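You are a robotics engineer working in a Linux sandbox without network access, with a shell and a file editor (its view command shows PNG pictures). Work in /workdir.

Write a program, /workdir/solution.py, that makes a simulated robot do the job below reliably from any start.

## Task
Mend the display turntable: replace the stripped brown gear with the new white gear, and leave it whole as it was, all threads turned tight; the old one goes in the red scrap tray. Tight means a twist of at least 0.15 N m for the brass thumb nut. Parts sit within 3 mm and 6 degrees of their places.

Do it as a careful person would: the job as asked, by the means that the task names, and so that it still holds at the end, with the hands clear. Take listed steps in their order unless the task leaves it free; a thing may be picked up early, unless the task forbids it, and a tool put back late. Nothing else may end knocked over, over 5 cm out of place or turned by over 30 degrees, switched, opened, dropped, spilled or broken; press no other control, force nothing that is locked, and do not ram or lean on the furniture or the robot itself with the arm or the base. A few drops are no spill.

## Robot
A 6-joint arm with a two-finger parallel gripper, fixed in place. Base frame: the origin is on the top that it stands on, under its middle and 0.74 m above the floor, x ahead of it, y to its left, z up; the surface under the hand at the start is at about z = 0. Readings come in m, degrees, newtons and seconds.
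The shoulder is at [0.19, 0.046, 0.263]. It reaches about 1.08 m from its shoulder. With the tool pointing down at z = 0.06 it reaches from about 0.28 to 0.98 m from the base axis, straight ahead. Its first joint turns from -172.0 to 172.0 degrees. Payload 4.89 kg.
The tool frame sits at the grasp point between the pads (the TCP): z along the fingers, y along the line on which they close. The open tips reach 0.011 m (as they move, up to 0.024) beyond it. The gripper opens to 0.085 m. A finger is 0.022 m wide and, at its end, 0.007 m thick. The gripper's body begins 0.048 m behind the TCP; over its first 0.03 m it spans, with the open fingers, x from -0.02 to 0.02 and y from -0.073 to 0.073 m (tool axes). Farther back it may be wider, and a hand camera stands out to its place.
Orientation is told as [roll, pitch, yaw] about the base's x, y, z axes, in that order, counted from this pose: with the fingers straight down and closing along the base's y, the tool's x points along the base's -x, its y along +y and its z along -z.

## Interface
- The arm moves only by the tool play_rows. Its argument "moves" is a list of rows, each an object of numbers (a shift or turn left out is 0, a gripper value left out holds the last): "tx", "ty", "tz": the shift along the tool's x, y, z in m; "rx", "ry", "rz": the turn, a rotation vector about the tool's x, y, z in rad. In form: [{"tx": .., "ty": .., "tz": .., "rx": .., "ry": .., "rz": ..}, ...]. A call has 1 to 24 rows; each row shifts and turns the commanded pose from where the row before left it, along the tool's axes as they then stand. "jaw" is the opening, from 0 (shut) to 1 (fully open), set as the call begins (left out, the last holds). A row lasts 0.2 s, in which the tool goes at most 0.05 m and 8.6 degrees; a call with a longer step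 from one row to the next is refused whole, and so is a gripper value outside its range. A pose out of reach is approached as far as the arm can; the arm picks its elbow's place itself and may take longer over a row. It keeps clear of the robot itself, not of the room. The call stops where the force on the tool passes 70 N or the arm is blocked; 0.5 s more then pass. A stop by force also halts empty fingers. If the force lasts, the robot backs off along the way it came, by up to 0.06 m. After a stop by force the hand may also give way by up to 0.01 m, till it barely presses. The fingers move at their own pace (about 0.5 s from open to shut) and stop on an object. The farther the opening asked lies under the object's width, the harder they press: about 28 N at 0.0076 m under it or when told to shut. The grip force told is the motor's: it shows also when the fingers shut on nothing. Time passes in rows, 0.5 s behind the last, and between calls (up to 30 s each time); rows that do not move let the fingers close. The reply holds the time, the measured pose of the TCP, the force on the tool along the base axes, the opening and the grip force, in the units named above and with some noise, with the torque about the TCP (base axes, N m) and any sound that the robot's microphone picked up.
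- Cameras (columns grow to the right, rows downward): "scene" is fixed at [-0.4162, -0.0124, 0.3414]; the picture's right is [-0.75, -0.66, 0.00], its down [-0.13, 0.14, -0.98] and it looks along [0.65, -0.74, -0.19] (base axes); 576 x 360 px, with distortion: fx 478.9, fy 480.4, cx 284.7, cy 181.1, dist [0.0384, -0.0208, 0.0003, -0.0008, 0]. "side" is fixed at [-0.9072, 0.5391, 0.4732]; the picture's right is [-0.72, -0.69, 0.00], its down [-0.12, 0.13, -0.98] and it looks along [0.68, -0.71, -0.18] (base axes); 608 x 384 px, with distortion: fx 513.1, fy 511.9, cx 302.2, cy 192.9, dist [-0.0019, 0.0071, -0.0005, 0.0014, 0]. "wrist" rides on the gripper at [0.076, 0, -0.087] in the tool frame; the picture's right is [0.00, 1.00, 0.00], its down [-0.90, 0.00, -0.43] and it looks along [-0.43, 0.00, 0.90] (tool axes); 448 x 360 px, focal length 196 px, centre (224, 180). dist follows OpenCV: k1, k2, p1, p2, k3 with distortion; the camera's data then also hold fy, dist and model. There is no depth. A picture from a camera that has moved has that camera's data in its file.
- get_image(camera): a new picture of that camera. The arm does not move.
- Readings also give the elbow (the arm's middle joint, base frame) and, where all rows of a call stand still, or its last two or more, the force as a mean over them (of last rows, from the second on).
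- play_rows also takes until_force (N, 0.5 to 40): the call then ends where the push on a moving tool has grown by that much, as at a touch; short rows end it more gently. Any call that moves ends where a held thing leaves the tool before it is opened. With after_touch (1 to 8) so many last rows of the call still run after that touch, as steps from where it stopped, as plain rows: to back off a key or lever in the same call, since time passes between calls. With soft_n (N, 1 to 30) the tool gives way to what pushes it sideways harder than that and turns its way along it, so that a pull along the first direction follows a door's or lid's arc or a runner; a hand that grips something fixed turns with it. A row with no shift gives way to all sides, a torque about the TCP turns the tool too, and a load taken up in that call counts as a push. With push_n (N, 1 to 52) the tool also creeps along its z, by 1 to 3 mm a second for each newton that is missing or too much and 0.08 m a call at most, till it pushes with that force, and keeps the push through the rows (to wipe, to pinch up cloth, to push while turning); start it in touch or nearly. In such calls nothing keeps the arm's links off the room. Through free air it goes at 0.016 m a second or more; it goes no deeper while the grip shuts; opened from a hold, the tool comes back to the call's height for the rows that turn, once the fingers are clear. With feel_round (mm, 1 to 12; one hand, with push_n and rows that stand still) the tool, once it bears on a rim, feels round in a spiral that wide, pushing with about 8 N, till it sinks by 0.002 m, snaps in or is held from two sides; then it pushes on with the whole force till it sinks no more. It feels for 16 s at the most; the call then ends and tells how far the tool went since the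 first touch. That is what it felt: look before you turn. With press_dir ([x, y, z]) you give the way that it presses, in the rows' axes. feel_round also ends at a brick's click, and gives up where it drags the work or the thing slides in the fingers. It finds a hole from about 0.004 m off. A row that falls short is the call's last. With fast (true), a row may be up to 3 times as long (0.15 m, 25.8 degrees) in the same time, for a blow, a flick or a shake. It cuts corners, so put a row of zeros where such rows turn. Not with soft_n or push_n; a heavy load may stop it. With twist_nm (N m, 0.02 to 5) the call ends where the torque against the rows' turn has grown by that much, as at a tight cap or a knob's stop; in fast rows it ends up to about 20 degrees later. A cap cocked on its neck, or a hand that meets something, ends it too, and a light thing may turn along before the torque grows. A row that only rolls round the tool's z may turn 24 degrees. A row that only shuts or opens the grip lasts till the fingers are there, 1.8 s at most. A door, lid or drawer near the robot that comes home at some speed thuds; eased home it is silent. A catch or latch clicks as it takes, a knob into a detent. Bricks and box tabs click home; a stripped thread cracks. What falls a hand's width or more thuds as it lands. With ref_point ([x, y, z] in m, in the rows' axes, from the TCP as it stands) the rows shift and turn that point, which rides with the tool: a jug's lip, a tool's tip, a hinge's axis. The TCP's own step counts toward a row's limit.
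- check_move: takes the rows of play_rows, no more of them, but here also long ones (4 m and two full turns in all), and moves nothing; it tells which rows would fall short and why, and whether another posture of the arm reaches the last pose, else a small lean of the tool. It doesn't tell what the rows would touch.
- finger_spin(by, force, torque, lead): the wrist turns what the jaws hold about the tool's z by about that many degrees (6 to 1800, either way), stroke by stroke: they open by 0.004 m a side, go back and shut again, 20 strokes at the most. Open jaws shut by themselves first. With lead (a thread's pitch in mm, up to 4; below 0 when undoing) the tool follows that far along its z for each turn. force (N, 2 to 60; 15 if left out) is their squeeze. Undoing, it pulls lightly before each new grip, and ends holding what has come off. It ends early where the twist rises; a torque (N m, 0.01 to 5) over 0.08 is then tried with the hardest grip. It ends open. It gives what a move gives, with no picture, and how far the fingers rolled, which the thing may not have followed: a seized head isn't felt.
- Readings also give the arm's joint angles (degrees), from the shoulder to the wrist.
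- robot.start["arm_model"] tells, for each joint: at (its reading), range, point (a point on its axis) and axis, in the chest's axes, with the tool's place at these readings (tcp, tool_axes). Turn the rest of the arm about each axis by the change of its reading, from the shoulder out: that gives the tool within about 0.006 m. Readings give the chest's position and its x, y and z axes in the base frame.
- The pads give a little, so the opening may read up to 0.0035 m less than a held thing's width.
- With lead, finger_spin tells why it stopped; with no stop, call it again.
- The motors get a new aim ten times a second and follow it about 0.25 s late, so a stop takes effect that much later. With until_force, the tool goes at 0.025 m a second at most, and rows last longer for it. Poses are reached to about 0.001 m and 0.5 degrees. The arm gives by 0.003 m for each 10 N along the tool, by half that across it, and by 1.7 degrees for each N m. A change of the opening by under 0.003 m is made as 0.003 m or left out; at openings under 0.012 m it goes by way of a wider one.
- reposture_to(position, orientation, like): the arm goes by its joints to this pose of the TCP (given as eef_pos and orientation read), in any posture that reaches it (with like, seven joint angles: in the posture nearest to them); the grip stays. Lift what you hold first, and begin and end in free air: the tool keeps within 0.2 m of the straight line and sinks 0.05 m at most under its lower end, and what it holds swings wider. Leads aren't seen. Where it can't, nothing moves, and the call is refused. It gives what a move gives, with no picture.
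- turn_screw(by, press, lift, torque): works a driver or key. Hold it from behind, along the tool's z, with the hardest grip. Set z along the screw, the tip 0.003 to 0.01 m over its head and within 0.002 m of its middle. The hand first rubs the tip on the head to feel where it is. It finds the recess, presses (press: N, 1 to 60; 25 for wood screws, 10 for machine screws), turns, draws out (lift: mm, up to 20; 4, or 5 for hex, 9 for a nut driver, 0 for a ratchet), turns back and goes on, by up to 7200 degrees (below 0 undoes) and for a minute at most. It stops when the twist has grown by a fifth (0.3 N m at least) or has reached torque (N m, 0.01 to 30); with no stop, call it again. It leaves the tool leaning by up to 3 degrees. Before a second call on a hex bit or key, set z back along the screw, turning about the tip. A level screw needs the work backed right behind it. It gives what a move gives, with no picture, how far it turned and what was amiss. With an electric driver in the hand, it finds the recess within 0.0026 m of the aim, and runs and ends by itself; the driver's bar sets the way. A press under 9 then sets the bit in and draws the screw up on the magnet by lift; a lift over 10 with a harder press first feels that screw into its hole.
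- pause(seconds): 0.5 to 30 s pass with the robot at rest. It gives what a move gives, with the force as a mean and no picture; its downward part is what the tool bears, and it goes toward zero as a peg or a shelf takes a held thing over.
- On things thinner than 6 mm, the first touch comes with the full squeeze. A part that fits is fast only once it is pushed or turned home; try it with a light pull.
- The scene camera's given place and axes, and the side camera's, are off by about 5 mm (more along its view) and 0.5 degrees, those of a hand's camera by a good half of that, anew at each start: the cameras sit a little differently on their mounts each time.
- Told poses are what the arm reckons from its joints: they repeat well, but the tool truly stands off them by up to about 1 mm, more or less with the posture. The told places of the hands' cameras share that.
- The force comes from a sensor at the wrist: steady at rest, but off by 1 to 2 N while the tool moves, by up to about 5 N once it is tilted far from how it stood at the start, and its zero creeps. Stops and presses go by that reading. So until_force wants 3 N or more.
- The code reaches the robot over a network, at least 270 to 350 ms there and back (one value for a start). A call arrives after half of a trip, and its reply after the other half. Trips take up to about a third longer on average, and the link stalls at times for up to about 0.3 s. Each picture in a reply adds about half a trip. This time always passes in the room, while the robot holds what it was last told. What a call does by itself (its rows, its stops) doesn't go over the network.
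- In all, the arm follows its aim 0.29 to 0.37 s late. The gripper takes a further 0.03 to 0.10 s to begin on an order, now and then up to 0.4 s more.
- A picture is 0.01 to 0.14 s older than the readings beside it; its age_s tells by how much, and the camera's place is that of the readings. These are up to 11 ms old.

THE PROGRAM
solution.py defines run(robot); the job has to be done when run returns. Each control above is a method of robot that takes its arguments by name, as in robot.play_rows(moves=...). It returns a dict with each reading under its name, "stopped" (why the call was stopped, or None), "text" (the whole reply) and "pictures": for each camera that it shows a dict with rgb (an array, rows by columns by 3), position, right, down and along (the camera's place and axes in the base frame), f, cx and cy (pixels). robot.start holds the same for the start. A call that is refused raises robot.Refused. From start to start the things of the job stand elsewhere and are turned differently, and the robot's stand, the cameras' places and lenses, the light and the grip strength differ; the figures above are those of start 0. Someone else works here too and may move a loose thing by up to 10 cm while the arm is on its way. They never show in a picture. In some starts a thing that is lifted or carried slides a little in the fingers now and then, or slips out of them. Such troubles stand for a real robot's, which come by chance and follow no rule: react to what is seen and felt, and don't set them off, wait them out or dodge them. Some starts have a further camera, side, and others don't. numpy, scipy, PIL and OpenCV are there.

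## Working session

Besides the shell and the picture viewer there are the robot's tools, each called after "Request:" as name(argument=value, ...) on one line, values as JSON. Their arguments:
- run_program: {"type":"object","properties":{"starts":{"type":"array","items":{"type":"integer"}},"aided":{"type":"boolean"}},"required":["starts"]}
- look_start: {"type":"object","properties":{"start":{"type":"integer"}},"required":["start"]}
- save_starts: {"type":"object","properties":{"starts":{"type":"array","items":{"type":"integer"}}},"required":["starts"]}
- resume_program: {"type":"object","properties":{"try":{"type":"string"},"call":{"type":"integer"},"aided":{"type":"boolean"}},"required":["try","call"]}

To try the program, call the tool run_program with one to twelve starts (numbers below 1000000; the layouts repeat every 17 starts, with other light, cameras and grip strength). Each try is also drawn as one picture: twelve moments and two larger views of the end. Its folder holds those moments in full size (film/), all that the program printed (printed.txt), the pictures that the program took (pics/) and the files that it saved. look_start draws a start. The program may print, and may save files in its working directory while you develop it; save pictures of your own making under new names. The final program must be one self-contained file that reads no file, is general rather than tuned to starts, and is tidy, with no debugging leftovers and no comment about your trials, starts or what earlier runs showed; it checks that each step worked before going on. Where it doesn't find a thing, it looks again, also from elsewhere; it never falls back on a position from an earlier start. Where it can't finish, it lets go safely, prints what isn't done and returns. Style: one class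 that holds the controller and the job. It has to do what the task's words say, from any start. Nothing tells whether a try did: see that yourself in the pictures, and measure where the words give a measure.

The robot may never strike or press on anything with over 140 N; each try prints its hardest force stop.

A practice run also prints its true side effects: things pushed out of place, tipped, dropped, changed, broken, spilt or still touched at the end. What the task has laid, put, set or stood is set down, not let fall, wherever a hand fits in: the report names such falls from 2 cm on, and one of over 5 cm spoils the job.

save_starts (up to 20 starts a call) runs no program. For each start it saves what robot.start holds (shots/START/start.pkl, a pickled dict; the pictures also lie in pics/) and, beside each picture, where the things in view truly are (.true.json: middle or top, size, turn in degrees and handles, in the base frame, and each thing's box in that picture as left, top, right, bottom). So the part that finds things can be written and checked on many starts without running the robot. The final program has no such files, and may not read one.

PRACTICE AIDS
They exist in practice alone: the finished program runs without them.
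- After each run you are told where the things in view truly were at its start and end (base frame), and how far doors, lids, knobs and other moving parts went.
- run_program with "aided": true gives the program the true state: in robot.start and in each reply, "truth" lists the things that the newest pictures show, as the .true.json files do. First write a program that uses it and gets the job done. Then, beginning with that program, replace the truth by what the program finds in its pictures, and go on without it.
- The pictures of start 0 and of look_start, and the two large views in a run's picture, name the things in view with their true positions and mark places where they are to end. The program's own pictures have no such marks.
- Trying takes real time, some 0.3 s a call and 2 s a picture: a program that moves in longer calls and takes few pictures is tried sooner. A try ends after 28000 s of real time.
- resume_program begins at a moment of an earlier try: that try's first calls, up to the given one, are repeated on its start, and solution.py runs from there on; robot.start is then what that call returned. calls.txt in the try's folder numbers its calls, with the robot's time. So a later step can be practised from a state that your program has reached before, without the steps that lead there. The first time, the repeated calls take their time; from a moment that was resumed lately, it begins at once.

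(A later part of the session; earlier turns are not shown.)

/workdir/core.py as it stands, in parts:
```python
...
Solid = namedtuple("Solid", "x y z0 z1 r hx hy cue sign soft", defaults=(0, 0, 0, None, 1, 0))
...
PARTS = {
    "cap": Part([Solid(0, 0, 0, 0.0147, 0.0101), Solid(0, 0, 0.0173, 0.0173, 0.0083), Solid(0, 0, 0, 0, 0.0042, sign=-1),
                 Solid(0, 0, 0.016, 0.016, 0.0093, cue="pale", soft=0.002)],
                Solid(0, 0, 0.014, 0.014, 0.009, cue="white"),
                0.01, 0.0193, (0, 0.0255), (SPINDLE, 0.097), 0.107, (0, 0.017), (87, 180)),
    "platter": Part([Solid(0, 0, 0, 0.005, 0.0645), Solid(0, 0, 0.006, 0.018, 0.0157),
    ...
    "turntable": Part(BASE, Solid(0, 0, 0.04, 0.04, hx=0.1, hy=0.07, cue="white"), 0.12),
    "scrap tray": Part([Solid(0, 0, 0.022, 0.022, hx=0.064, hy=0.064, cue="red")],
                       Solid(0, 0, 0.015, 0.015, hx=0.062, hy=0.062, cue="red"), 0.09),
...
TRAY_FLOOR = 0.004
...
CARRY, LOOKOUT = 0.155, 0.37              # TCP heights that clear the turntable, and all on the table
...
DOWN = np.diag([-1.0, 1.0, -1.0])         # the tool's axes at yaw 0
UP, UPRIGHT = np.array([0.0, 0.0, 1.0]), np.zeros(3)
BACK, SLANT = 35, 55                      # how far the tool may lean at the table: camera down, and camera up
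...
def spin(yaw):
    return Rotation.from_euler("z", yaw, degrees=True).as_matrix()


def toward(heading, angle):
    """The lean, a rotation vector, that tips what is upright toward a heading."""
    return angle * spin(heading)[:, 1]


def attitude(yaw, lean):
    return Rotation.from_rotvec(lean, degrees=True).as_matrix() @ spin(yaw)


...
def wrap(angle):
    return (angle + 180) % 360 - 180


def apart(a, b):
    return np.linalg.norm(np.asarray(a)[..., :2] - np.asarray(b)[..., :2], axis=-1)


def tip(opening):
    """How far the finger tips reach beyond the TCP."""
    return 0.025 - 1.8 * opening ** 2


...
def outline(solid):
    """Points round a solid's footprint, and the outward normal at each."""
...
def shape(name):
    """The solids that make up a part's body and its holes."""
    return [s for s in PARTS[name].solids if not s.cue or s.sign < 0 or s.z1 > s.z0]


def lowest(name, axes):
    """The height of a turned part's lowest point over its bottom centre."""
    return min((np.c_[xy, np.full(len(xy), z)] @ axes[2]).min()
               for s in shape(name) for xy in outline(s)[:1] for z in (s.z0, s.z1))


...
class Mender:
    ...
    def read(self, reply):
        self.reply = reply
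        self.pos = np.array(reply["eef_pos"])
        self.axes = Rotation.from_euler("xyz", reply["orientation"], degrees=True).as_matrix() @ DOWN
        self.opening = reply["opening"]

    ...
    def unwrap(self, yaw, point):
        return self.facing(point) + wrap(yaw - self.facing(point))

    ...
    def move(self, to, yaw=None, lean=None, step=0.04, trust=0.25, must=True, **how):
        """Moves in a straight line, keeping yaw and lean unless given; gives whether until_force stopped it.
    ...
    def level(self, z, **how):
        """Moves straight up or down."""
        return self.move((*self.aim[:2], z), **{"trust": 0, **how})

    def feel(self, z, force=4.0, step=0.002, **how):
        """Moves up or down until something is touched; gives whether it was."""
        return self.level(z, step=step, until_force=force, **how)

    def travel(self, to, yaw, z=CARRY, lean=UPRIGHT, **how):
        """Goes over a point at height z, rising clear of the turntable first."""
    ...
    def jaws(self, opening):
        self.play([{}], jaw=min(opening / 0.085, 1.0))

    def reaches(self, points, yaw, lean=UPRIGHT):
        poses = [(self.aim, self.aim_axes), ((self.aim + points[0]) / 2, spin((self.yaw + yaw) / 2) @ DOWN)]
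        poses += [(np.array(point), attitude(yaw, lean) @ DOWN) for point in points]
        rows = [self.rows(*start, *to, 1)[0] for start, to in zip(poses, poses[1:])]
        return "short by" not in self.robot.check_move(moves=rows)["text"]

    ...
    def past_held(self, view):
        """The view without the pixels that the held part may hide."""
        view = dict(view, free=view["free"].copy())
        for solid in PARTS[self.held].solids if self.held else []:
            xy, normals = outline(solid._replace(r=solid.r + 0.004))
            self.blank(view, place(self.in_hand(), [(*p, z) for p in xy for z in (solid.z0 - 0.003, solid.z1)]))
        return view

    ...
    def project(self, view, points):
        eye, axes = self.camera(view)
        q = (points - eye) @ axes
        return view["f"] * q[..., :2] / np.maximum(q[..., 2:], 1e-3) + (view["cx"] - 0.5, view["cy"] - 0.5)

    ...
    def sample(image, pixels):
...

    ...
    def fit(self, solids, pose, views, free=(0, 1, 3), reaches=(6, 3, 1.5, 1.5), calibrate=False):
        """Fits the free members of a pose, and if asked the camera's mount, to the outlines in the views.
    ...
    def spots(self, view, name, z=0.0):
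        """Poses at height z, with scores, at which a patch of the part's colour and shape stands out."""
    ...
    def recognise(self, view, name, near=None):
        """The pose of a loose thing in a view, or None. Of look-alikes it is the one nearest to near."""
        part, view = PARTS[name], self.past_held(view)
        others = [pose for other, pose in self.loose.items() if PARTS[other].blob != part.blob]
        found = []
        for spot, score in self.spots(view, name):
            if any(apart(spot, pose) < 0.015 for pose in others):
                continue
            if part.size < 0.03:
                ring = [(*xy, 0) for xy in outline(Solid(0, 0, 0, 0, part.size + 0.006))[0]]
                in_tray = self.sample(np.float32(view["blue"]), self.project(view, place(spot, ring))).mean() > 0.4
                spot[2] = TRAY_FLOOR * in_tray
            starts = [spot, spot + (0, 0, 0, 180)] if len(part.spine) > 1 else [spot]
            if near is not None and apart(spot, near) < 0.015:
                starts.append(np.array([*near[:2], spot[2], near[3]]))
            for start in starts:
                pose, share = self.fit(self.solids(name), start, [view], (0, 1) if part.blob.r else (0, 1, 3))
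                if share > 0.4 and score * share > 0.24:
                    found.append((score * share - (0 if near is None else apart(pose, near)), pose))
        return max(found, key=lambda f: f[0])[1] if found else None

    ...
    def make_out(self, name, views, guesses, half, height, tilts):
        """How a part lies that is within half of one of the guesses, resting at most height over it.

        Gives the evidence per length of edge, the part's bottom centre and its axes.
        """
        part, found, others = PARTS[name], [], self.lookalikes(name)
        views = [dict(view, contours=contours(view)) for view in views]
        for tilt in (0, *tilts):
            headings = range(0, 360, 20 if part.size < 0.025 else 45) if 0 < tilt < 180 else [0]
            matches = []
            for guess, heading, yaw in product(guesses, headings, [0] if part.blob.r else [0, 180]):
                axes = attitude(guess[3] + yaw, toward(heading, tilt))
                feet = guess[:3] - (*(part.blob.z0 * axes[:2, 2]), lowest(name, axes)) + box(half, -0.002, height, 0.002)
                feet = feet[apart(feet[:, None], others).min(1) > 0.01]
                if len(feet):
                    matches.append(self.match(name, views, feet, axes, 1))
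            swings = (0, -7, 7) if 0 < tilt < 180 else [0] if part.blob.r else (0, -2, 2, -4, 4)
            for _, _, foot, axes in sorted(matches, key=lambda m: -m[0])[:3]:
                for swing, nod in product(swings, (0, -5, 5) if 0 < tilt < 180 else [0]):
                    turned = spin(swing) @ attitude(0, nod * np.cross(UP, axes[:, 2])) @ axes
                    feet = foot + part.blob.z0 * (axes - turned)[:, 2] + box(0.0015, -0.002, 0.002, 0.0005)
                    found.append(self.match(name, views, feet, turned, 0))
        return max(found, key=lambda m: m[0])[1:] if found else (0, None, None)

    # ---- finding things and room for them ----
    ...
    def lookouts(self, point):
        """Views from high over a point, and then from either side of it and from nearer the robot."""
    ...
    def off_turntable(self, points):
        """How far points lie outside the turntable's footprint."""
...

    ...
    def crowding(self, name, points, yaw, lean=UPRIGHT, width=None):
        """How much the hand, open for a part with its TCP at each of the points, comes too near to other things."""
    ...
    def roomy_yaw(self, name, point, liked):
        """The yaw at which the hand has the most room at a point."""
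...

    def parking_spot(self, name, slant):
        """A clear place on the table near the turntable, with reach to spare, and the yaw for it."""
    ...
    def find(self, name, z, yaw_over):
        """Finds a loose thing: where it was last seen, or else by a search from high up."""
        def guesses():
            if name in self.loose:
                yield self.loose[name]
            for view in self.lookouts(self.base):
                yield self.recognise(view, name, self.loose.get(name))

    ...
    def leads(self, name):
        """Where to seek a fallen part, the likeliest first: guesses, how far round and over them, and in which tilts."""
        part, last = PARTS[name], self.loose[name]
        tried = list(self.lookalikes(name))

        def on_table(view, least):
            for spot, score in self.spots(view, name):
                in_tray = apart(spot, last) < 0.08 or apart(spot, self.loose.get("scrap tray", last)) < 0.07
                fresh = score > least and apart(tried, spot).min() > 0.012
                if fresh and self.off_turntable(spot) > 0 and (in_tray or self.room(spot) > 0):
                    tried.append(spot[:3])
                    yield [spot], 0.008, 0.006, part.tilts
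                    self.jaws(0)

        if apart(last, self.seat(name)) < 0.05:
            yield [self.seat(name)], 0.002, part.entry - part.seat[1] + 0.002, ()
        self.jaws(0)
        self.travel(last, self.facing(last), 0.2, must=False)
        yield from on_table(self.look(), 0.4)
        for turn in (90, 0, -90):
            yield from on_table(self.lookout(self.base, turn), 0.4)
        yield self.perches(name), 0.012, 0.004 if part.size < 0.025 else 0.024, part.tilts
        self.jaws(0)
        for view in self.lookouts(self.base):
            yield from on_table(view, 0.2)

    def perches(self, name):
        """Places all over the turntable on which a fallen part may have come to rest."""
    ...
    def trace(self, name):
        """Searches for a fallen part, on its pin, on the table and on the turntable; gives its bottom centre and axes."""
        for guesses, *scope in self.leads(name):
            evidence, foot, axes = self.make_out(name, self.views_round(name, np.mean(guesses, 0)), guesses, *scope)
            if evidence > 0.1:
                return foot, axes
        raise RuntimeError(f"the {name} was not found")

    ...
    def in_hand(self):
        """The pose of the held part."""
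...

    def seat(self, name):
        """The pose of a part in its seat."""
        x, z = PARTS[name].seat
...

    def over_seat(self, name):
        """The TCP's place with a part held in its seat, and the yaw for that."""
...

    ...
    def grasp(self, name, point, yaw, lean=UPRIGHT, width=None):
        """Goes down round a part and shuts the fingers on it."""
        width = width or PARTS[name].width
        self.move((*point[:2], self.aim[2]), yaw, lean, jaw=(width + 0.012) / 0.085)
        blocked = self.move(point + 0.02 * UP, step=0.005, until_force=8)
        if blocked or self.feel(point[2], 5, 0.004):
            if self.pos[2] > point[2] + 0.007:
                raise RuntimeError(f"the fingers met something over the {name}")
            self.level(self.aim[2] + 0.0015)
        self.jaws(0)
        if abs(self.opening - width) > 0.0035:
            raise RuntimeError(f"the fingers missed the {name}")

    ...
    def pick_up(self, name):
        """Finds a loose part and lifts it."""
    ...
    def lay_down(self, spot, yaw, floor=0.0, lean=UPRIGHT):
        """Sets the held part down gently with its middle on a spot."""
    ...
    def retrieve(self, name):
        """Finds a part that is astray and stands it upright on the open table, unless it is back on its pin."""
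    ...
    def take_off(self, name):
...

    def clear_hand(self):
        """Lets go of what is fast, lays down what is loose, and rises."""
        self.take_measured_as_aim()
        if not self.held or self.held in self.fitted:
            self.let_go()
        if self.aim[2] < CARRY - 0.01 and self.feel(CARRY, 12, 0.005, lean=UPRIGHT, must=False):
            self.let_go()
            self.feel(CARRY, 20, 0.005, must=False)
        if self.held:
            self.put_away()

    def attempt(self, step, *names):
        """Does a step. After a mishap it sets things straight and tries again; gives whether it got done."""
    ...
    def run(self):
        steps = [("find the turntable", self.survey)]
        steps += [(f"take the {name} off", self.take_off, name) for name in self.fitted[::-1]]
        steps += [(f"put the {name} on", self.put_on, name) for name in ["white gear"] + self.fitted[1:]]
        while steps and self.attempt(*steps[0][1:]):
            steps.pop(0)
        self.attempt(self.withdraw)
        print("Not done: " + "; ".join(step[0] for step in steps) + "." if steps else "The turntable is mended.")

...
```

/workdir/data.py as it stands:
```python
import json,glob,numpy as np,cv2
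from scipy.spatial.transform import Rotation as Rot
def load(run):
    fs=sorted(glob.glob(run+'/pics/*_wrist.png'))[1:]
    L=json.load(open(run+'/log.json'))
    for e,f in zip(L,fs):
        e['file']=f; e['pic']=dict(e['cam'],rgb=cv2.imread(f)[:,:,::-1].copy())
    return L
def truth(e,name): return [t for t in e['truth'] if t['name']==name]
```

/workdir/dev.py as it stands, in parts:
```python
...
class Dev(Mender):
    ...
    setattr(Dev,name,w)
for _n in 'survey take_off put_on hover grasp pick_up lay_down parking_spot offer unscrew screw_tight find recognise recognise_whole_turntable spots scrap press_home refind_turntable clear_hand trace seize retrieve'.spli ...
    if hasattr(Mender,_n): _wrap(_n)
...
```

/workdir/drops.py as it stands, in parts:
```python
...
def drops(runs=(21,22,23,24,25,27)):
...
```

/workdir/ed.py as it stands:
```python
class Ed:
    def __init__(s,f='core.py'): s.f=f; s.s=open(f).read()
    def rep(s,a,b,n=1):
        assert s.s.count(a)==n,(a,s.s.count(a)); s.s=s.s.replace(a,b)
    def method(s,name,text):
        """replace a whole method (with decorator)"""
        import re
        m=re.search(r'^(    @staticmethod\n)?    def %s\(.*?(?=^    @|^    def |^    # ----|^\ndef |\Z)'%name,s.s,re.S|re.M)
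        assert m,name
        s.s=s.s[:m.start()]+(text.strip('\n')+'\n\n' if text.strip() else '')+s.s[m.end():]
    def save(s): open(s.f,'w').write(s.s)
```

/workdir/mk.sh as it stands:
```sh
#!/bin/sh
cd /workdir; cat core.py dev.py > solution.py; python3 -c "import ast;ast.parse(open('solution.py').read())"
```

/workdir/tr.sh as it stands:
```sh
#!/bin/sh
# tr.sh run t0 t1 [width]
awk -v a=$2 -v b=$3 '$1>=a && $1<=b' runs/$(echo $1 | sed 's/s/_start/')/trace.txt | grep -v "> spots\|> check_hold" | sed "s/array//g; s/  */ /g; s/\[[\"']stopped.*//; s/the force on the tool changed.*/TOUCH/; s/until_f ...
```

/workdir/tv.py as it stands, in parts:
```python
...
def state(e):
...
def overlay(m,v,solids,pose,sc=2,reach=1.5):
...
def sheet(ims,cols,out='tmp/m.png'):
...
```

```bash
cd /workdir && cat > t16.py <<'EOF'
from tv import *
import glob
ims=[]
for r in sorted(glob.glob('runs/016_start*'))+sorted(glob.glob('runs/018_start*')):
    L=load(r)
    es=[e for e in L if e['tag'].startswith('inspect/find/scrap')][:1]
    for e in es:
        m,v=state(e); v=m.past_held(v); t=truth(e,'red scrap tray')
        sz=[x.get('size') for x in t]; c=t[0].get('centre') or t[0].get('top')
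        S=m.spots(v,'scrap tray')
        if not S: print(r,'no spot'); continue
        out=[]
        for h,z in((0.064,0.022),(0.063,0.022),(0.065,0.022),(0.066,0.022)):
            sol=[Solid(0,0,z,z,hx=h,hy=h,cue='red')]
            p,q=m.fit(sol,S[0][0],[v]); out.append('%.2f/%d'%(q,1000*apart(p,c)))
        print(r[5:],sz[0],'%.2f'%S[0][1],out)
        if len(ims)<3:
            p,q=m.fit(PARTS['scrap tray'].solids,S[0][0],[v]); ims.append(overlay(m,v,PARTS['scrap tray'].solids,p,2,3)[100:500,200:700])
sheet(ims,3)
EOF
python3 t16.py; cat > t17.py <<'EOF'
from drops import *
D=drops()
def tint(m,name,views,foot,axes):
    belly=max(shape(name),key=lambda s:s.r+s.hx); xy=0.7*outline(belly)[0]
    P=foot+np.c_[xy,np.full(len(xy),(belly.z0+belly.z1)/2)]@axes.T
    cue=PARTS[name].blob.cue
    return [float(np.median(m.sample(v[cue]/(v['light']+20),m.project(v,P)))) for v in views]
R={}
for k,d in enumerate(D):
    name=d['name']; ms=[state(d['es'][i]) for i in (0,3,4)]; m=ms[0][0]; views=[v for _,v in ms]
    if d['t']['tilt'] not in(0,180): continue
    ax=attitude(d['t']['yaw'],toward(0,d['t']['tilt'])); foot=d['c']-ax[:,2]*d['t']['size'][2]/2
    R.setdefault(name,[]).append(round(np.median(tint(m,name,views,foot,ax)),2))
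for n in R: print(n,sorted(map(float,R[n])))
EOF
python3 t17.py
```

```text
016_start10 [0.12, 0.12] 0.89 ['0.50/1', '0.49/2', '0.98/1', '0.47/2']
016_start11 [0.12, 0.12] 0.87 ['0.51/1', '0.49/2', '0.99/0', '0.47/1']
016_start12 [0.12, 0.12] 0.90 ['0.51/1', '0.49/2', '0.98/1', '0.56/2']
016_start13 [0.12, 0.12] 0.88 ['0.51/1', '0.49/3', '0.99/1', '0.47/1']
016_start15 [0.12, 0.12] 0.89 ['0.51/2', '0.49/3', '0.99/2', '0.47/2']
016_start18 [0.12, 0.12] 0.88 ['0.51/1', '0.49/3', '0.98/1', '0.47/2']
016_start19 [0.12, 0.12] 0.88 ['0.45/1', '0.33/2', '0.99/2', '0.64/3']
018_start28 [0.12, 0.12] 0.88 ['0.52/1', '0.49/0', '0.97/2', '0.47/4']
018_start29 [0.12, 0.12] 0.87 ['0.49/1', '0.49/2', '0.98/1', '0.50/2']
018_start30 [0.12, 0.12] 0.90 ['0.49/1', '0.49/3', '0.99/0', '0.47/1']
018_start31 [0.12, 0.12] 0.89 ['0.50/2', '0.49/3', '0.99/1', '0.47/2']
cap [0.45, 0.47, 0.5, 0.58, 0.7, 0.71, 0.73, 0.74, 0.75, 0.75, 0.77, 0.79, 0.79, 0.8, 0.82, 0.84]
white gear [0.51, 0.61, 0.64, 0.69, 0.8, 0.8, 0.81, 0.81, 0.83, 0.84, 0.84, 0.84, 0.84, 0.86]
platter [0.47, 0.54, 0.55, 0.58, 0.65, 0.65, 0.66, 0.66, 0.7, 0.71]
near nut [0.45, 0.47, 0.48, 0.48, 0.49, 0.49, 0.5, 0.5, 0.5, 0.5, 0.51, 0.54, 0.54]
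bridge [0.52, 0.59, 0.6, 0.62]
brown gear [0.5, 0.51, 0.58, 0.73, 0.74]
```

View /workdir/tmp/m.png

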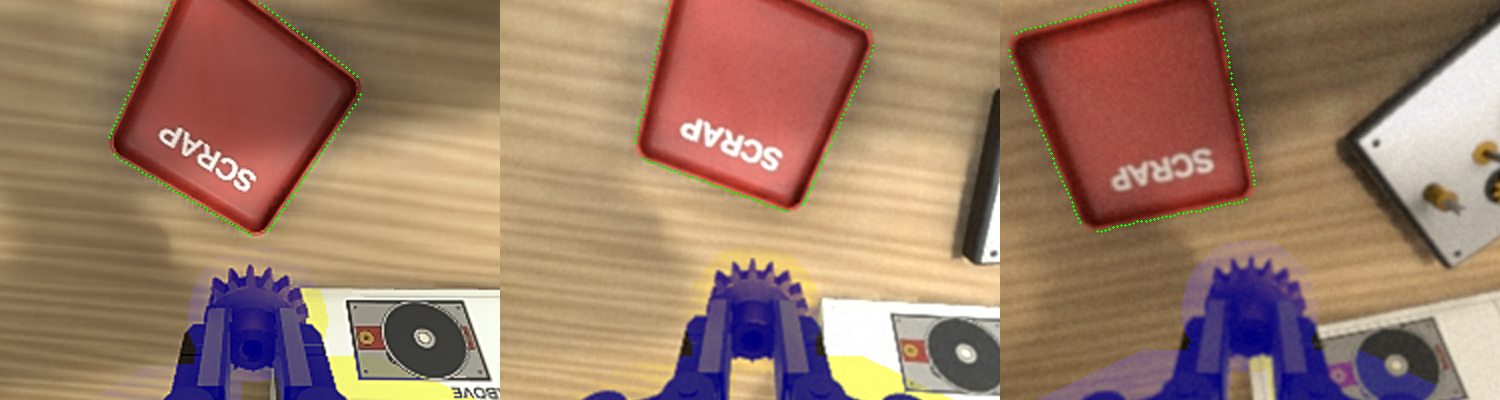

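```bash
cd /workdir && python3 - <<'EOF'
from ed import Ed
e=Ed()
e.rep('hx=0.064, hy=0.064, cue="red")','hx=0.065, hy=0.065, cue="red")')
e.rep('''        others = [pose for other, pose in self.loose.items() if PARTS[other].blob != part.blob]
''','''        others = [pose for other, pose in self.loose.items()
                  if PARTS[other].blob != part.blob and "scrap tray" not in (name, other)]
''')
e.rep('''        return max(found, key=lambda m: m[0])[1:] if found else (0, None, None)
''','''        found = [m for m in found if self.has_colour(name, views, *m[2:])]
        return max(found, key=lambda m: m[0])[1:] if found else (0, None, None)

    def has_colour(self, name, views, foot, axes):
        """Whether most views show a part's colour where its belly would be."""
        solid, cue = belly(name), PARTS[name].blob.cue
        points = foot + np.array([(*(0.7 * xy), (solid.z0 + solid.z1) / 2) for xy in outline(solid)[0]]) @ axes.T
        tints = [self.sample(view[cue] / (view["light"] + 20), self.project(view, points)) for view in views]
        return np.median(np.median(tints, axis=1)) > 0.25
''')
e.rep('''def lowest(name, axes):''','''def belly(name):
    """A part's widest solid."""
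    return max(shape(name), key=lambda solid: solid.r + solid.hx)


def lowest(name, axes):''')
e.rep("if evidence > 0.1:","if evidence > 0.07:")
e.rep("fresh = score > least and apart(tried, spot).min() > 0.012","fresh = score > least and apart(tried, spot).min() > 0.012 and apart(spot, last) < 0.3")
e.rep('''        yield self.perches(name), 0.012, 0.004 if part.size < 0.025 else 0.024, part.tilts
        self.jaws(0)
''','''        if self.off_turntable(last) < 0.06:
            yield self.perches(name), 0.012, 0.004 if part.size < 0.025 else 0.024, part.tilts
            self.jaws(0)
''')
e.rep("        for view in self.lookouts(self.base):\n            yield from on_table(view, 0.2)","        for view in self.lookouts(self.base):\n            yield from on_table(view, 0.2)")
e.method('scrap','''
    def find_tray(self):
        return self.find("scrap tray", 0.22, lambda pose: self.facing(pose) + 90)

    def scrap(self):
        """Sets the held gear down in the scrap tray, leaning the tool outward if that is far off."""
        tray = self.find_tray()
        heading, outward = self.facing(tray), spin(self.facing(tray))[:, 0]
        yaw = self.roomy_yaw(self.held, tray[:3] + 0.04 * UP, heading + 90)
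        for shift, angle in ((0, 0), (0.02, 0), (0.02, 8), (0.02, 16), (0.02, 24), (0.025, 32)):
            spot, lean = tray[:3] - shift * outward, toward(heading, -angle)
            if self.reaches([spot + CARRY * UP, spot + 0.025 * UP], yaw, lean):
                break
        else:
            raise RuntimeError("the scrap tray is out of reach")
        self.lay_down(spot - 0.03 * np.sin(np.radians(angle)) * outward, yaw, TRAY_FLOOR, lean)
        self.level(CARRY)
        self.move(self.aim - 0.004 * angle * outward)
''')
e.method('seize','''
    def grips(self, name, foot, axes):
        """The ways to take a part as it lies: TCP, yaw, lean, width, and the slant that brings it nearest to upright."""
        part, liked, solid = PARTS[name], self.seat(name)[3], belly(name)
        tilt, heading = np.degrees([np.arccos(np.clip(axes[2, 2], -1, 1)), np.arctan2(axes[1, 2], axes[0, 2])])
        if tilt < 35:
            lengthwise = self.unwrap(np.degrees(np.arctan2(axes[1, 0], axes[0, 0])), foot)
            for yaw in self.yaws(foot, liked) if part.blob.r else [lengthwise]:
                yield foot + axes @ (part.grip[0], 0, part.grip[1]), yaw, toward(heading, tilt), part.width, 0
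        elif part.size < 0.025:
            z, facing = (solid.z0 + solid.z1) / 2, self.facing(foot)
            yaws = [facing + np.clip(wrap(heading + 180 - facing), -168, 168)] if tilt < 165 else self.yaws(foot, liked)
            for back, yaw in product((BACK, 15, 0), yaws):
                slant, lean = min(SLANT, tilt - back), toward(yaw, -back)
                # The pads take the part so that their corners clear the table before and after the turn.
                rises = [z * np.cos(np.radians(t)) - lowest(name, attitude(0, toward(0, t)))
                         for t in (tilt, tilt - back - slant)]
                cos, sin = np.cos(np.radians([-back, slant])), np.sin(np.radians([-back, slant]))
                deep, aside = np.linalg.lstsq(np.c_[cos, sin], rises - 0.011 * np.abs(sin) + (-0.0015, 0.001), rcond=0.1)[0]
                point = foot + z * axes[:, 2] + attitude(yaw, lean) @ DOWN @ (-aside, 0, deep - tip(2 * solid.r))
                yield point, yaw, lean, 2 * solid.r, slant

    def seize(self, name, foot, axes):
        """Grasps a fallen part; gives the slant of the tool at which to set it down."""
        def cost(grip):
            return round((self.crowding(name, *grip[:4]) - np.linalg.norm(grip[2]) / 1000) / 0.01)

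        for point, yaw, lean, width, slant in sorted(self.grips(name, foot, axes), key=cost):
            if self.reaches([(*point[:2], CARRY), point], yaw, lean):
                self.travel(point, yaw, lean=lean)
                self.grasp(name, point, yaw, lean, width)
                self.held = name
                if self.feel(point[2] + 0.03, 10, 0.005):
                    raise RuntimeError(f"the {name} is caught")
                return slant
        raise RuntimeError(f"the {name} lies out of reach")
''')
e.rep("jaw=(width + 0.012) / 0.085)\n        blocked","jaw=(max(width, 0.9 * width + 0.005) + 0.012) / 0.085)\n        blocked") if 0 else None
e.rep('''    def clear_hand(self):''','''    def check_scrap(self, name):
        """Makes sure that the tray stands round the place where the old gear was set down."""
        if apart(self.find_tray(), self.loose[name]) > 0.05:
            raise RuntimeError(f"the {name} is not in the scrap tray")

    def clear_hand(self):''')
e.rep('''        while steps and''','''        steps += [("see that the brown gear is in the scrap tray", self.check_scrap, "brown gear")]
        while steps and''')
e.save()
s=open('dev.py').read().replace('trace seize retrieve','trace seize retrieve check_scrap'); open('dev.py','w').write(s)
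EOF
./mk.sh; grep -h "bears\|Mz 0.[1-9]" runs/018_start29/trace.txt | cut -c1-140 | head -30;  grep -A7 "> press_home" runs/018_start29/trace.txt | grep "uf\|until\|> press" | cut -c1-130
```

```text
  600.9    . 2 {'push_n': 8, 'feel_round': 3} 0.3493 -0.7058 0.0696 | -0.3 0.2 -60.6 F 0.0 -0.8 1.1 Mz 0.0 op 0.0148 stopped in row 2: it sa
  690.6    . 2 {'push_n': 8, 'feel_round': 3} 0.3685 -0.7392 0.0898 | 0.1 -0.4 -62.7 F -0.2 -0.3 0.6 Mz -0.06 op 0.0243 stopped in row 2: it
  913.4    . 5 {'jaw': 0.0} 0.3688 -0.7387 0.0846 | 0.0 -0.2 -41.8 F -0.4 -0.7 -0.1 Mz 0.15 op 0.0239  
  915.2    . 5 {'jaw': 0.0} 0.3688 -0.7387 0.0845 | 0.0 -0.2 -45.9 F -0.6 -0.7 -0.1 Mz 0.21 op 0.0239  
 1121.3    . 5 {'jaw': 0.0} 0.2971 -0.6086 0.0851 | 0.2 0.0 -3.4 F 1.3 3.2 1.2 Mz 0.19 op 0.0249  
 1123.2    . 5 {'jaw': 0.0} 0.297 -0.6087 0.0851 | 0.1 0.1 -7.1 F 1.2 4.0 0.6 Mz 0.25 op 0.0249  
 1163.8    . 2 {'push_n': 8, 'feel_round': 3} 0.3248 -0.6608 0.1091 | 0.1 0.5 -60.6 F -0.3 0.9 0.8 Mz 0.0 op 0.0308 stopped in row 2: it san
 1202.9    . 2 {'push_n': 8, 'feel_round': 3} 0.3251 -0.6595 0.1244 | -0.1 0.1 -60.5 F 0.0 0.6 0.9 Mz 0.01 op 0.0192 stopped in row 2: it sa
  607.9   > press_home white gear
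  614.2    . 9 {'until_force': 5} 0.3496 -0.705 0.061 | 0.0 -0.2 -57.6 F -1.1 0.8 2.8 Mz -0.01 op 0.022 stopped in row 9: the forc
  650.6   > press_home bridge
  657.0    . 9 {'until_force': 5} 0.3376 -0.6829 0.0829 | 0.0 0.0 -60.6 F -0.2 0.0 0.1 Mz -0.01 op 0.0 stopped in row 9: the force
  916.5   > press_home far nut
  922.6    . 8 {'until_force': 5} 0.3682 -0.7393 0.0968 | 0.0 -0.2 -46.5 F 0.0 0.1 1.0 Mz 0.01 op 0.0 stopped in row 8: the force 
 1124.5   > press_home near nut
 1130.7    . 9 {'until_force': 5} 0.2966 -0.6096 0.0968 | 0.0 0.0 -7.7 F -0.1 0.4 1.0 Mz 0.03 op 0.0 stopped in row 9: the force o
 1169.8   > press_home platter
 1175.6    . 8 {'until_force': 5} 0.3259 -0.659 0.1048 | -0.1 -0.1 -60.6 F 0.0 0.3 1.3 Mz 0.02 op 0.0431 stopped in row 8: the for
 1210.5   > press_home cap
 1216.7    . 9 {'until_force': 5} 0.3252 -0.6592 0.138 | 0.1 -0.3 -60.6 F -0.1 0.0 1.5 Mz 0.02 op 0.0 stopped in row 9: the force 
 1219.7   . 4 {'until_force': 12} 0.3252 -0.6594 0.1545 | -0.1 0.1 -60.6 F 0.0 0.4 0.4 Mz -0.02 op 0.012  
```

```bash
cd /workdir && ./tr.sh 018s29 592 616 125 | grep -v "look #\|recognise\|TRUE"; ./tr.sh 018s29 640 658 125| grep "\. "; echo; ./tr.sh 018s29 900 918 125; echo; ./tr.sh 018s29 1108 1126 125; ./tr.sh 018s29 1158 1212 125 | grep "uf\|push\|fit"
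```

```text
 592.6 . 9 {} 0.3497 -0.7056 0.1546 | 0.0 -0.1 -60.6 F -0.7 0.0 -0.6 Mz -0.02 op 0.0152 
 592.6 fit 12 [ 332.7 -674.7 0. 299.4] d [0.3 0.2 0. 0.3] q 1.00 
 594.3 . 2 {} 0.3502 -0.7049 0.1056 | 0.0 0.0 -60.5 F -0.2 -0.1 -0.2 Mz -0.01 op 0.0152 
 597.4 . 23 {uf: 4.0} 0.3495 -0.7054 0.088 | 0.0 0.1 -60.6 F -0.3 -0.4 -0.4 Mz 0.0 op 0.0152 stopped in row 12: TOUCH
 600.9 . 2 {push_n: 8, feel_round: 3} 0.3493 -0.7058 0.0696 | -0.3 0.2 -60.6 F 0.0 -0.8 1.1 Mz 0.0 op 0.0148 stopped in row 2
 601.9 . 1 {} 0.3493 -0.7059 0.0707 | 0.0 -0.2 -60.6 F -0.2 0.7 -0.4 Mz -0.01 op 0.0148 
 603.3 . 6 {uf: 4.0} 0.3491 -0.7058 0.0697 | 0.0 -0.2 -60.6 F -0.3 0.3 0.1 Mz 0.0 op 0.0148 stopped in row 3: TOUCH
 603.3 = 0.0625
 604.4 . 1 {} 0.3491 -0.7054 0.0707 | 0.0 -0.2 -57.6 F -0.4 0.0 -0.3 Mz -0.01 op 0.0148 
 606.6 . 6 {uf: 4.0} 0.349 -0.7056 0.0628 | 0.0 -0.2 -57.6 F -0.1 0.1 0.3 Mz 0.0 op 0.0148 stopped in row 6: TOUCH
 607.9 . 1 {jaw: 0.315} 0.3489 -0.7056 0.0628 | 0.0 -0.2 -57.6 F -0.1 0.0 0.1 Mz 0.0 op 0.0268 
 607.9 > press_home white gear
 609.0 . 1 {} 0.3491 -0.7055 0.0732 | 0.0 -0.2 -57.6 F -0.2 0.2 -0.4 Mz -0.02 op 0.0268 
 610.3 . 1 {jaw: 0.259} 0.3491 -0.7056 0.0734 | 0.0 -0.2 -57.6 F -0.2 0.2 -0.5 Mz -0.03 op 0.022 
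 611.4 . 1 {} 0.3495 -0.7049 0.0733 | 0.0 -0.2 -57.6 F -0.2 -0.2 0.0 Mz -0.02 op 0.022 
 614.2 . 9 {uf: 5} 0.3496 -0.705 0.061 | 0.0 -0.2 -57.6 F -1.1 0.8 2.8 Mz -0.01 op 0.022 stopped in row 9: TOUCH
 614.2 > put_on bridge
 614.2 > take_off bridge
 614.2 > pick_up bridge
 615.5 . 1 {jaw: 0.591} 0.3496 -0.7049 0.061 | 0.0 -0.2 -57.6 F -0.5 0.0 0.2 Mz -0.01 op 0.0507 
 615.5 > find bridge 0.155
 642.1 . 2 {} 0.3378 -0.6838 0.1146 | 0.0 0.1 -60.5 F -0.3 -0.1 -1.5 Mz -0.01 op 0.038 
 647.4 . 21 {uf: 4.0} 0.3378 -0.6837 0.0758 | 0.0 0.1 -60.5 F -0.3 0.1 -0.2 Mz 0.01 op 0.038 stopped in row 21: TOUCH
 649.2 . 13 {uf: 8} 0.3379 -0.6841 0.0757 | 0.0 0.0 -60.6 F -0.2 0.0 1.1 Mz -0.04 op 0.038 stopped in row 5: TOUCH
 650.6 . 1 {jaw: 0.588} 0.3379 -0.6841 0.0758 | 0.0 0.0 -60.6 F -0.5 0.1 0.4 Mz -0.01 op 0.0503 
 651.7 . 1 {} 0.3376 -0.6832 0.096 | 0.0 0.0 -60.6 F 0.0 0.0 -0.2 Mz -0.03 op 0.0503 
 653.2 . 1 {jaw: 0.0} 0.3376 -0.6831 0.0963 | 0.0 0.0 -60.6 F 0.1 -0.3 -0.3 Mz -0.03 op 0.0 
 654.2 . 1 {} 0.3376 -0.6831 0.0963 | 0.0 0.0 -60.6 F 0.1 0.0 -0.5 Mz -0.02 op 0.0 
 657.0 . 9 {uf: 5} 0.3376 -0.6829 0.0829 | 0.0 0.0 -60.6 F -0.2 0.0 0.1 Mz -0.01 op 0.0 stopped in row 9: TOUCH

 900.2 . 11 {jaw: 0.0, twist_nm: 0.08} 0.3686 -0.7388 0.0839 | 0.0 -0.2 -90.5 F -0.1 -0.5 0.2 Mz 0.0 op 0.0239 
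 902.5 . 6 {jaw: 0.409} 0.3687 -0.7388 0.0838 | 0.1 -0.2 -30.4 F -0.3 0.1 0.0 Mz -0.01 op 0.0348 
 905.4 . 11 {jaw: 0.0, twist_nm: 0.08} 0.3687 -0.7388 0.0838 | 0.1 -0.2 -67.6 F 0.0 -0.7 0.0 Mz -0.08 op 0.0239 stopped in ro
 907.5 . 5 {jaw: 0.409} 0.3688 -0.7387 0.0848 | 0.1 -0.2 -30.3 F -0.4 -0.1 0.1 Mz -0.01 op 0.0348 
 909.6 . 5 {jaw: 0.0} 0.3688 -0.7387 0.0847 | 0.0 -0.2 -34.0 F -0.9 -0.7 0.3 Mz 0.04 op 0.0243 
 911.5 . 5 {jaw: 0.0} 0.3688 -0.7387 0.0846 | 0.0 -0.2 -38.0 F -0.1 -0.2 0.3 Mz 0.09 op 0.0243 
 913.4 . 5 {jaw: 0.0} 0.3688 -0.7387 0.0846 | 0.0 -0.2 -41.8 F -0.4 -0.7 -0.1 Mz 0.15 op 0.0239 
 915.2 . 5 {jaw: 0.0} 0.3688 -0.7387 0.0845 | 0.0 -0.2 -45.9 F -0.6 -0.7 -0.1 Mz 0.21 op 0.0239 
 916.5 . 1 {jaw: 0.422} 0.3688 -0.7388 0.0852 | 0.0 -0.2 -46.5 F -0.4 -0.3 0.2 Mz -0.02 op 0.0359 
 916.5 > press_home far nut
 917.6 . 1 {} 0.3688 -0.7388 0.1099 | 0.0 -0.2 -46.5 F -0.3 -0.4 -0.2 Mz -0.02 op 0.0359 

 1110.4 . 18 {jaw: 0.0, twist_nm: 0.08} 0.2957 -0.6096 0.0859 | -0.1 -0.1 -119.8 F -4.6 0.0 0.1 Mz 0.02 op 0.0249 
 1113.7 . 9 {jaw: 0.409} 0.2973 -0.6091 0.0854 | 0.0 -0.2 0.3 F 0.0 -0.1 0.7 Mz 0.01 op 0.0344 
 1117.0 . 18 {jaw: 0.0, twist_nm: 0.08} 0.2969 -0.6094 0.0856 | 0.1 -0.1 -52.5 F 0.3 0.6 0.3 Mz -0.12 op 0.0243 stopped in ro
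 1119.2 . 6 {jaw: 0.409} 0.297 -0.6094 0.0852 | 0.1 -0.1 0.2 F 0.3 0.3 0.2 Mz -0.02 op 0.0352 
 1121.3 . 5 {jaw: 0.0} 0.2971 -0.6086 0.0851 | 0.2 0.0 -3.4 F 1.3 3.2 1.2 Mz 0.19 op 0.0249 
 1123.2 . 5 {jaw: 0.0} 0.297 -0.6087 0.0851 | 0.1 0.1 -7.1 F 1.2 4.0 0.6 Mz 0.25 op 0.0249 
 1124.5 . 1 {jaw: 0.434} 0.2966 -0.6097 0.0853 | 0.2 0.1 -7.7 F -0.4 0.1 0.6 Mz -0.01 op 0.0369 
 1124.5 > press_home near nut
 1125.6 . 1 {} 0.2967 -0.6096 0.1106 | 0.0 0.0 -7.7 F 0.1 0.3 -0.1 Mz -0.01 op 0.0369 
 1163.8 . 2 {push_n: 8, feel_round: 3} 0.3248 -0.6608 0.1091 | 0.1 0.5 -60.6 F -0.3 0.9 0.8 Mz 0.0 op 0.0308 stopped in row 2
 1166.4 . 2 {uf: 4.0} 0.3247 -0.6607 0.1091 | 0.3 0.1 -60.6 F 0.1 0.6 0.4 Mz 0.0 op 0.0308 stopped in row 2: TOUCH
 1168.5 . 13 {uf: 8} 0.3247 -0.6606 0.1091 | 0.3 0.1 -60.6 F 0.0 0.4 0.6 Mz 0.0 op 0.0308 stopped in row 6: TOUCH
 1175.6 . 8 {uf: 5} 0.3259 -0.659 0.1048 | -0.1 -0.1 -60.6 F 0.0 0.3 1.3 Mz 0.02 op 0.0431 stopped in row 8: TOUCH
 1180.6 fit 4 [ 186.1 -759.8 0. 0. ] d [0.2 1. 0. 0. ] q 1.00 
 1180.6 fit 4 [ 186.1 -759.8 0. -60.6] d [1.1 0.2 0. 0. ] q 1.00 
 1180.6 fit 4 [ 307.6 -943.3 0. 0. ] d [-2.8 -1. 0. 0. ] q 0.44 
 1180.6 fit 4 [ 378.7 -752.3 0. 0. ] d [-2.2 1.1 0. 0. ] q 0.41 
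 1180.6 fit 4 [ 335.9 -772.6 0. 0. ] d [4.4 6.2 0. 0. ] q 0.33 
 1184.0 fit 4 [ 185.9 -759.6 0. 0. ] d [-0.7 0.5 0. 0. ] q 1.00 
 1184.0 fit 4 [ 185.9 -759.6 0. 0. ] d [-0.2 0.2 0. 0. ] q 1.00 
 1184.0 fit 4 [ 305.7 -940.9 0. 0. ] d [-2.4 -0.7 0. 0. ] q 0.44 
 1184.0 fit 4 [ 391.7 -752.1 0. 0. ] d [-0.4 -1. 0. 0. ] q 0.33 
 1184.0 fit 4 [ 329.9 -781. 0. 0. ] d [-3.7 -1.3 0. 0. ] q 0.22 
 1189.0 . 11 {uf: 8} 0.1861 -0.7599 0.0461 | -0.1 -0.1 -60.6 F -0.4 0.0 0.8 Mz 0.02 op 0.0312 
 1191.0 . 6 {uf: 5} 0.1861 -0.76 0.0261 | -0.1 -0.1 -60.6 F 0.0 0.2 0.4 Mz 0.02 op 0.0312 
 1195.9 fit 37 [ 333.5 -673.1 0. 299.5] d [-0.1 -0.1 0. 0.1] q 0.97 
 1200.3 . 13 {uf: 4.0} 0.325 -0.6596 0.1313 | 0.1 0.0 -60.6 F -0.6 -0.1 0.5 Mz 0.02 op 0.0192 stopped in row 10: TOUCH
 1202.9 . 2 {push_n: 8, feel_round: 3} 0.3251 -0.6595 0.1244 | -0.1 0.1 -60.5 F 0.0 0.6 0.9 Mz 0.01 op 0.0192 stopped in row 
 1205.4 . 3 {uf: 4.0} 0.3251 -0.6598 0.1246 | -0.1 0.1 -60.5 F 0.1 0.2 1.4 Mz 0.0 op 0.0192 stopped in row 3: TOUCH
 1209.2 . 15 {uf: 25} 0.3247 -0.6598 0.1233 | -0.1 0.1 -60.6 F 0.0 1.0 -1.2 Mz -0.01 op 0.0196 stopped in row 15: TOUCH
```

View /workdir/runs/018_start29/film.png

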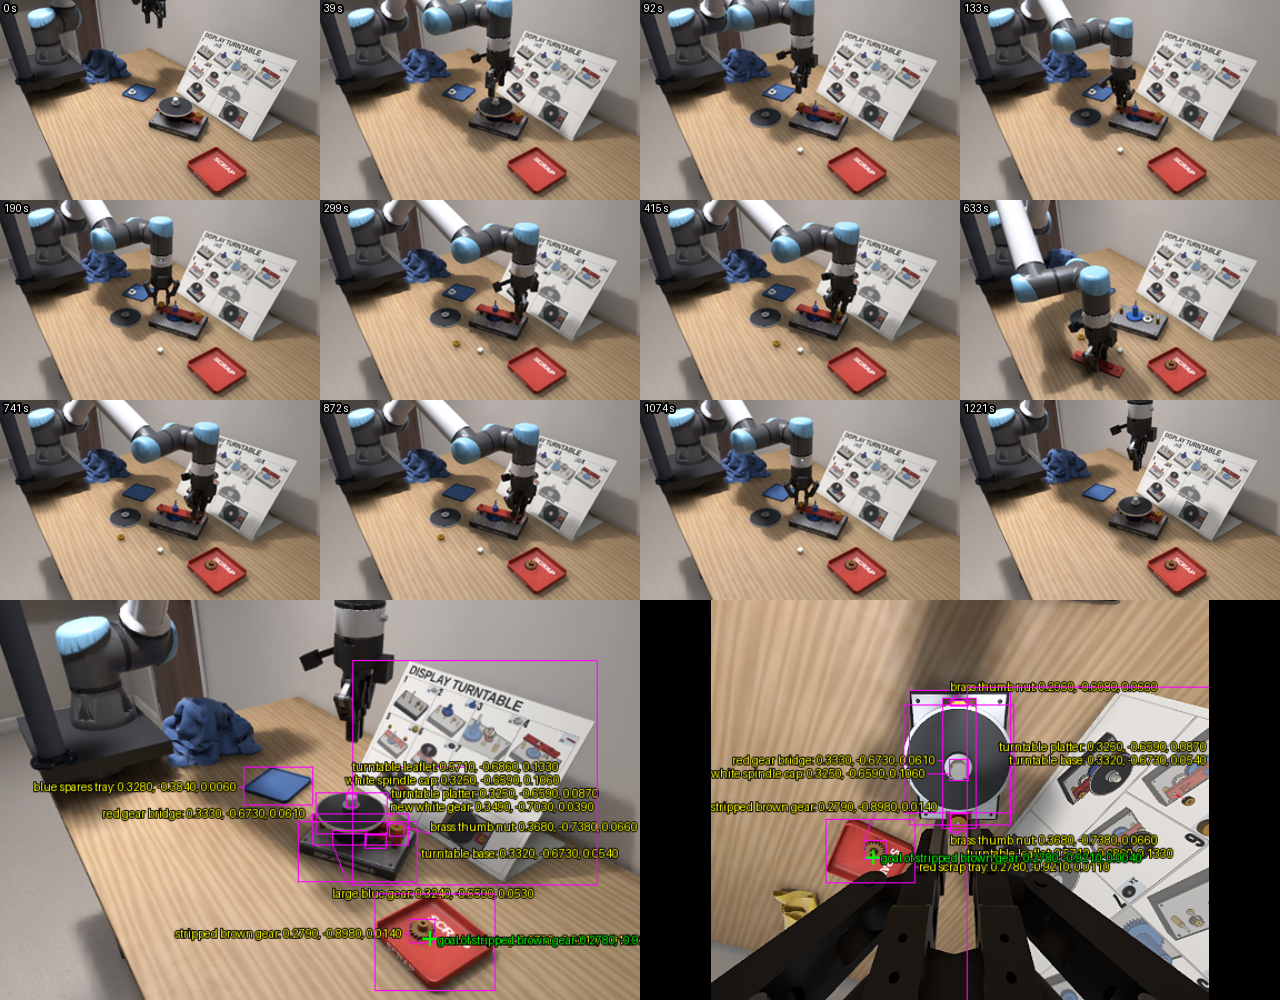

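```bash
cd /workdir && grep -h "heard" runs/018_start29/trace.txt runs/016_start1[0-3]/trace.txt | sed "s/\(.\{60\}\).*\(heard[^']*\).*/\1 \2/" | head -20; python3 - <<'EOF'
from ed import Ed
e=Ed()
e.rep('''        touched = self.feel(home - 0.004, 5)
        if not touched or abs(self.pos[2] - home) > 0.002:
''','''        touched = self.feel(home - 0.006, 5)
        if touched and name == "cap":
            self.feel(home - 0.016, 35, 0.001)
        if not touched or self.pos[2] > home + 0.0015:
''')
e.save()
EOF
./mk.sh
```

```text
   48.7   . 6 {'until_force': 15} 0.3236 -0.6619 0.1395 | 0. heard: pop
 1209.2   . 15 {'until_force': 25} 0.3247 -0.6598 0.1233 | - heard: snap
  121.2   . 6 {'until_force': 16} 0.1442 -0.5603 0.1389 | 0. heard: pop
   50.3   . 6 {'until_force': 16} 0.304 -0.4604 0.1383 | -0. heard: pop
 1273.0   . 14 {'until_force': 25} 0.3028 -0.4581 0.1214 | 0 heard: snap
   47.4   . 6 {'until_force': 16} 0.3244 -0.6615 0.1388 | 0. heard: pop
 1163.4   . 15 {'until_force': 25} 0.3253 -0.6602 0.122 | -0 heard: snap
  129.6   . 6 {'until_force': 16} 0.6402 0.1958 0.1388 | -0. heard: pop
 1247.9   . 14 {'until_force': 25} 0.6396 0.1981 0.1214 | -0 heard: snap
```

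```bash
cd /workdir && cat > exp2.py <<'EOF'

# ======== experiment: recovery from falls ========
def _trial(s,name,mode,rng):
    s.step=name+' '+mode
    s.take_off(name); s.pick_up(name); yaw=s.unwrap(s.base[3],s.base)
    if mode=='beside':
        p,y=s.over_seat(name); s.travel(p+np.array([*rng.normal(0,0.015,2),0]),y)
    else:
        p,yaw=s.parking_spot(name,0); s.travel(p,yaw)
        if mode=='lean': s.move((*p,0.11),lean=toward(yaw,rng.uniform(35,55)),must=False)
    s.loose[name]=s.in_hand(); s.held=None; s.jaws(0.085); t0=s.reply['t']; print('\n'+name,mode,'t=%.0f'%t0,end=': ')
    for tries in range(3):
        try:
            s.clear_hand(); s.retrieve(name); print('OK %.0fs'%(s.reply['t']-t0),end=''); return True
        except RuntimeError as e: print('<%s>'%e,end=' ')
    return False
def experiment(s):
    s.attempt(s.survey); rng=np.random.default_rng(int(abs(s.base[0])*1e5))
    for name,plan in (('cap',['lean','beside']),('white gear',['lean','lean']),('platter',['flat']),('near nut',['lean','lean','beside'])):
        for mode in plan:
            try:
                if not _trial(s,name,mode,rng): break
            except RuntimeError as e:
                print('\nTRIAL',name,e); s.attempt(s.clear_hand); break
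        s.attempt(s.take_off,name)
Dev.run=experiment
EOF
cat core.py dev.py exp2.py > solution.py
```

```text
(no output)
```

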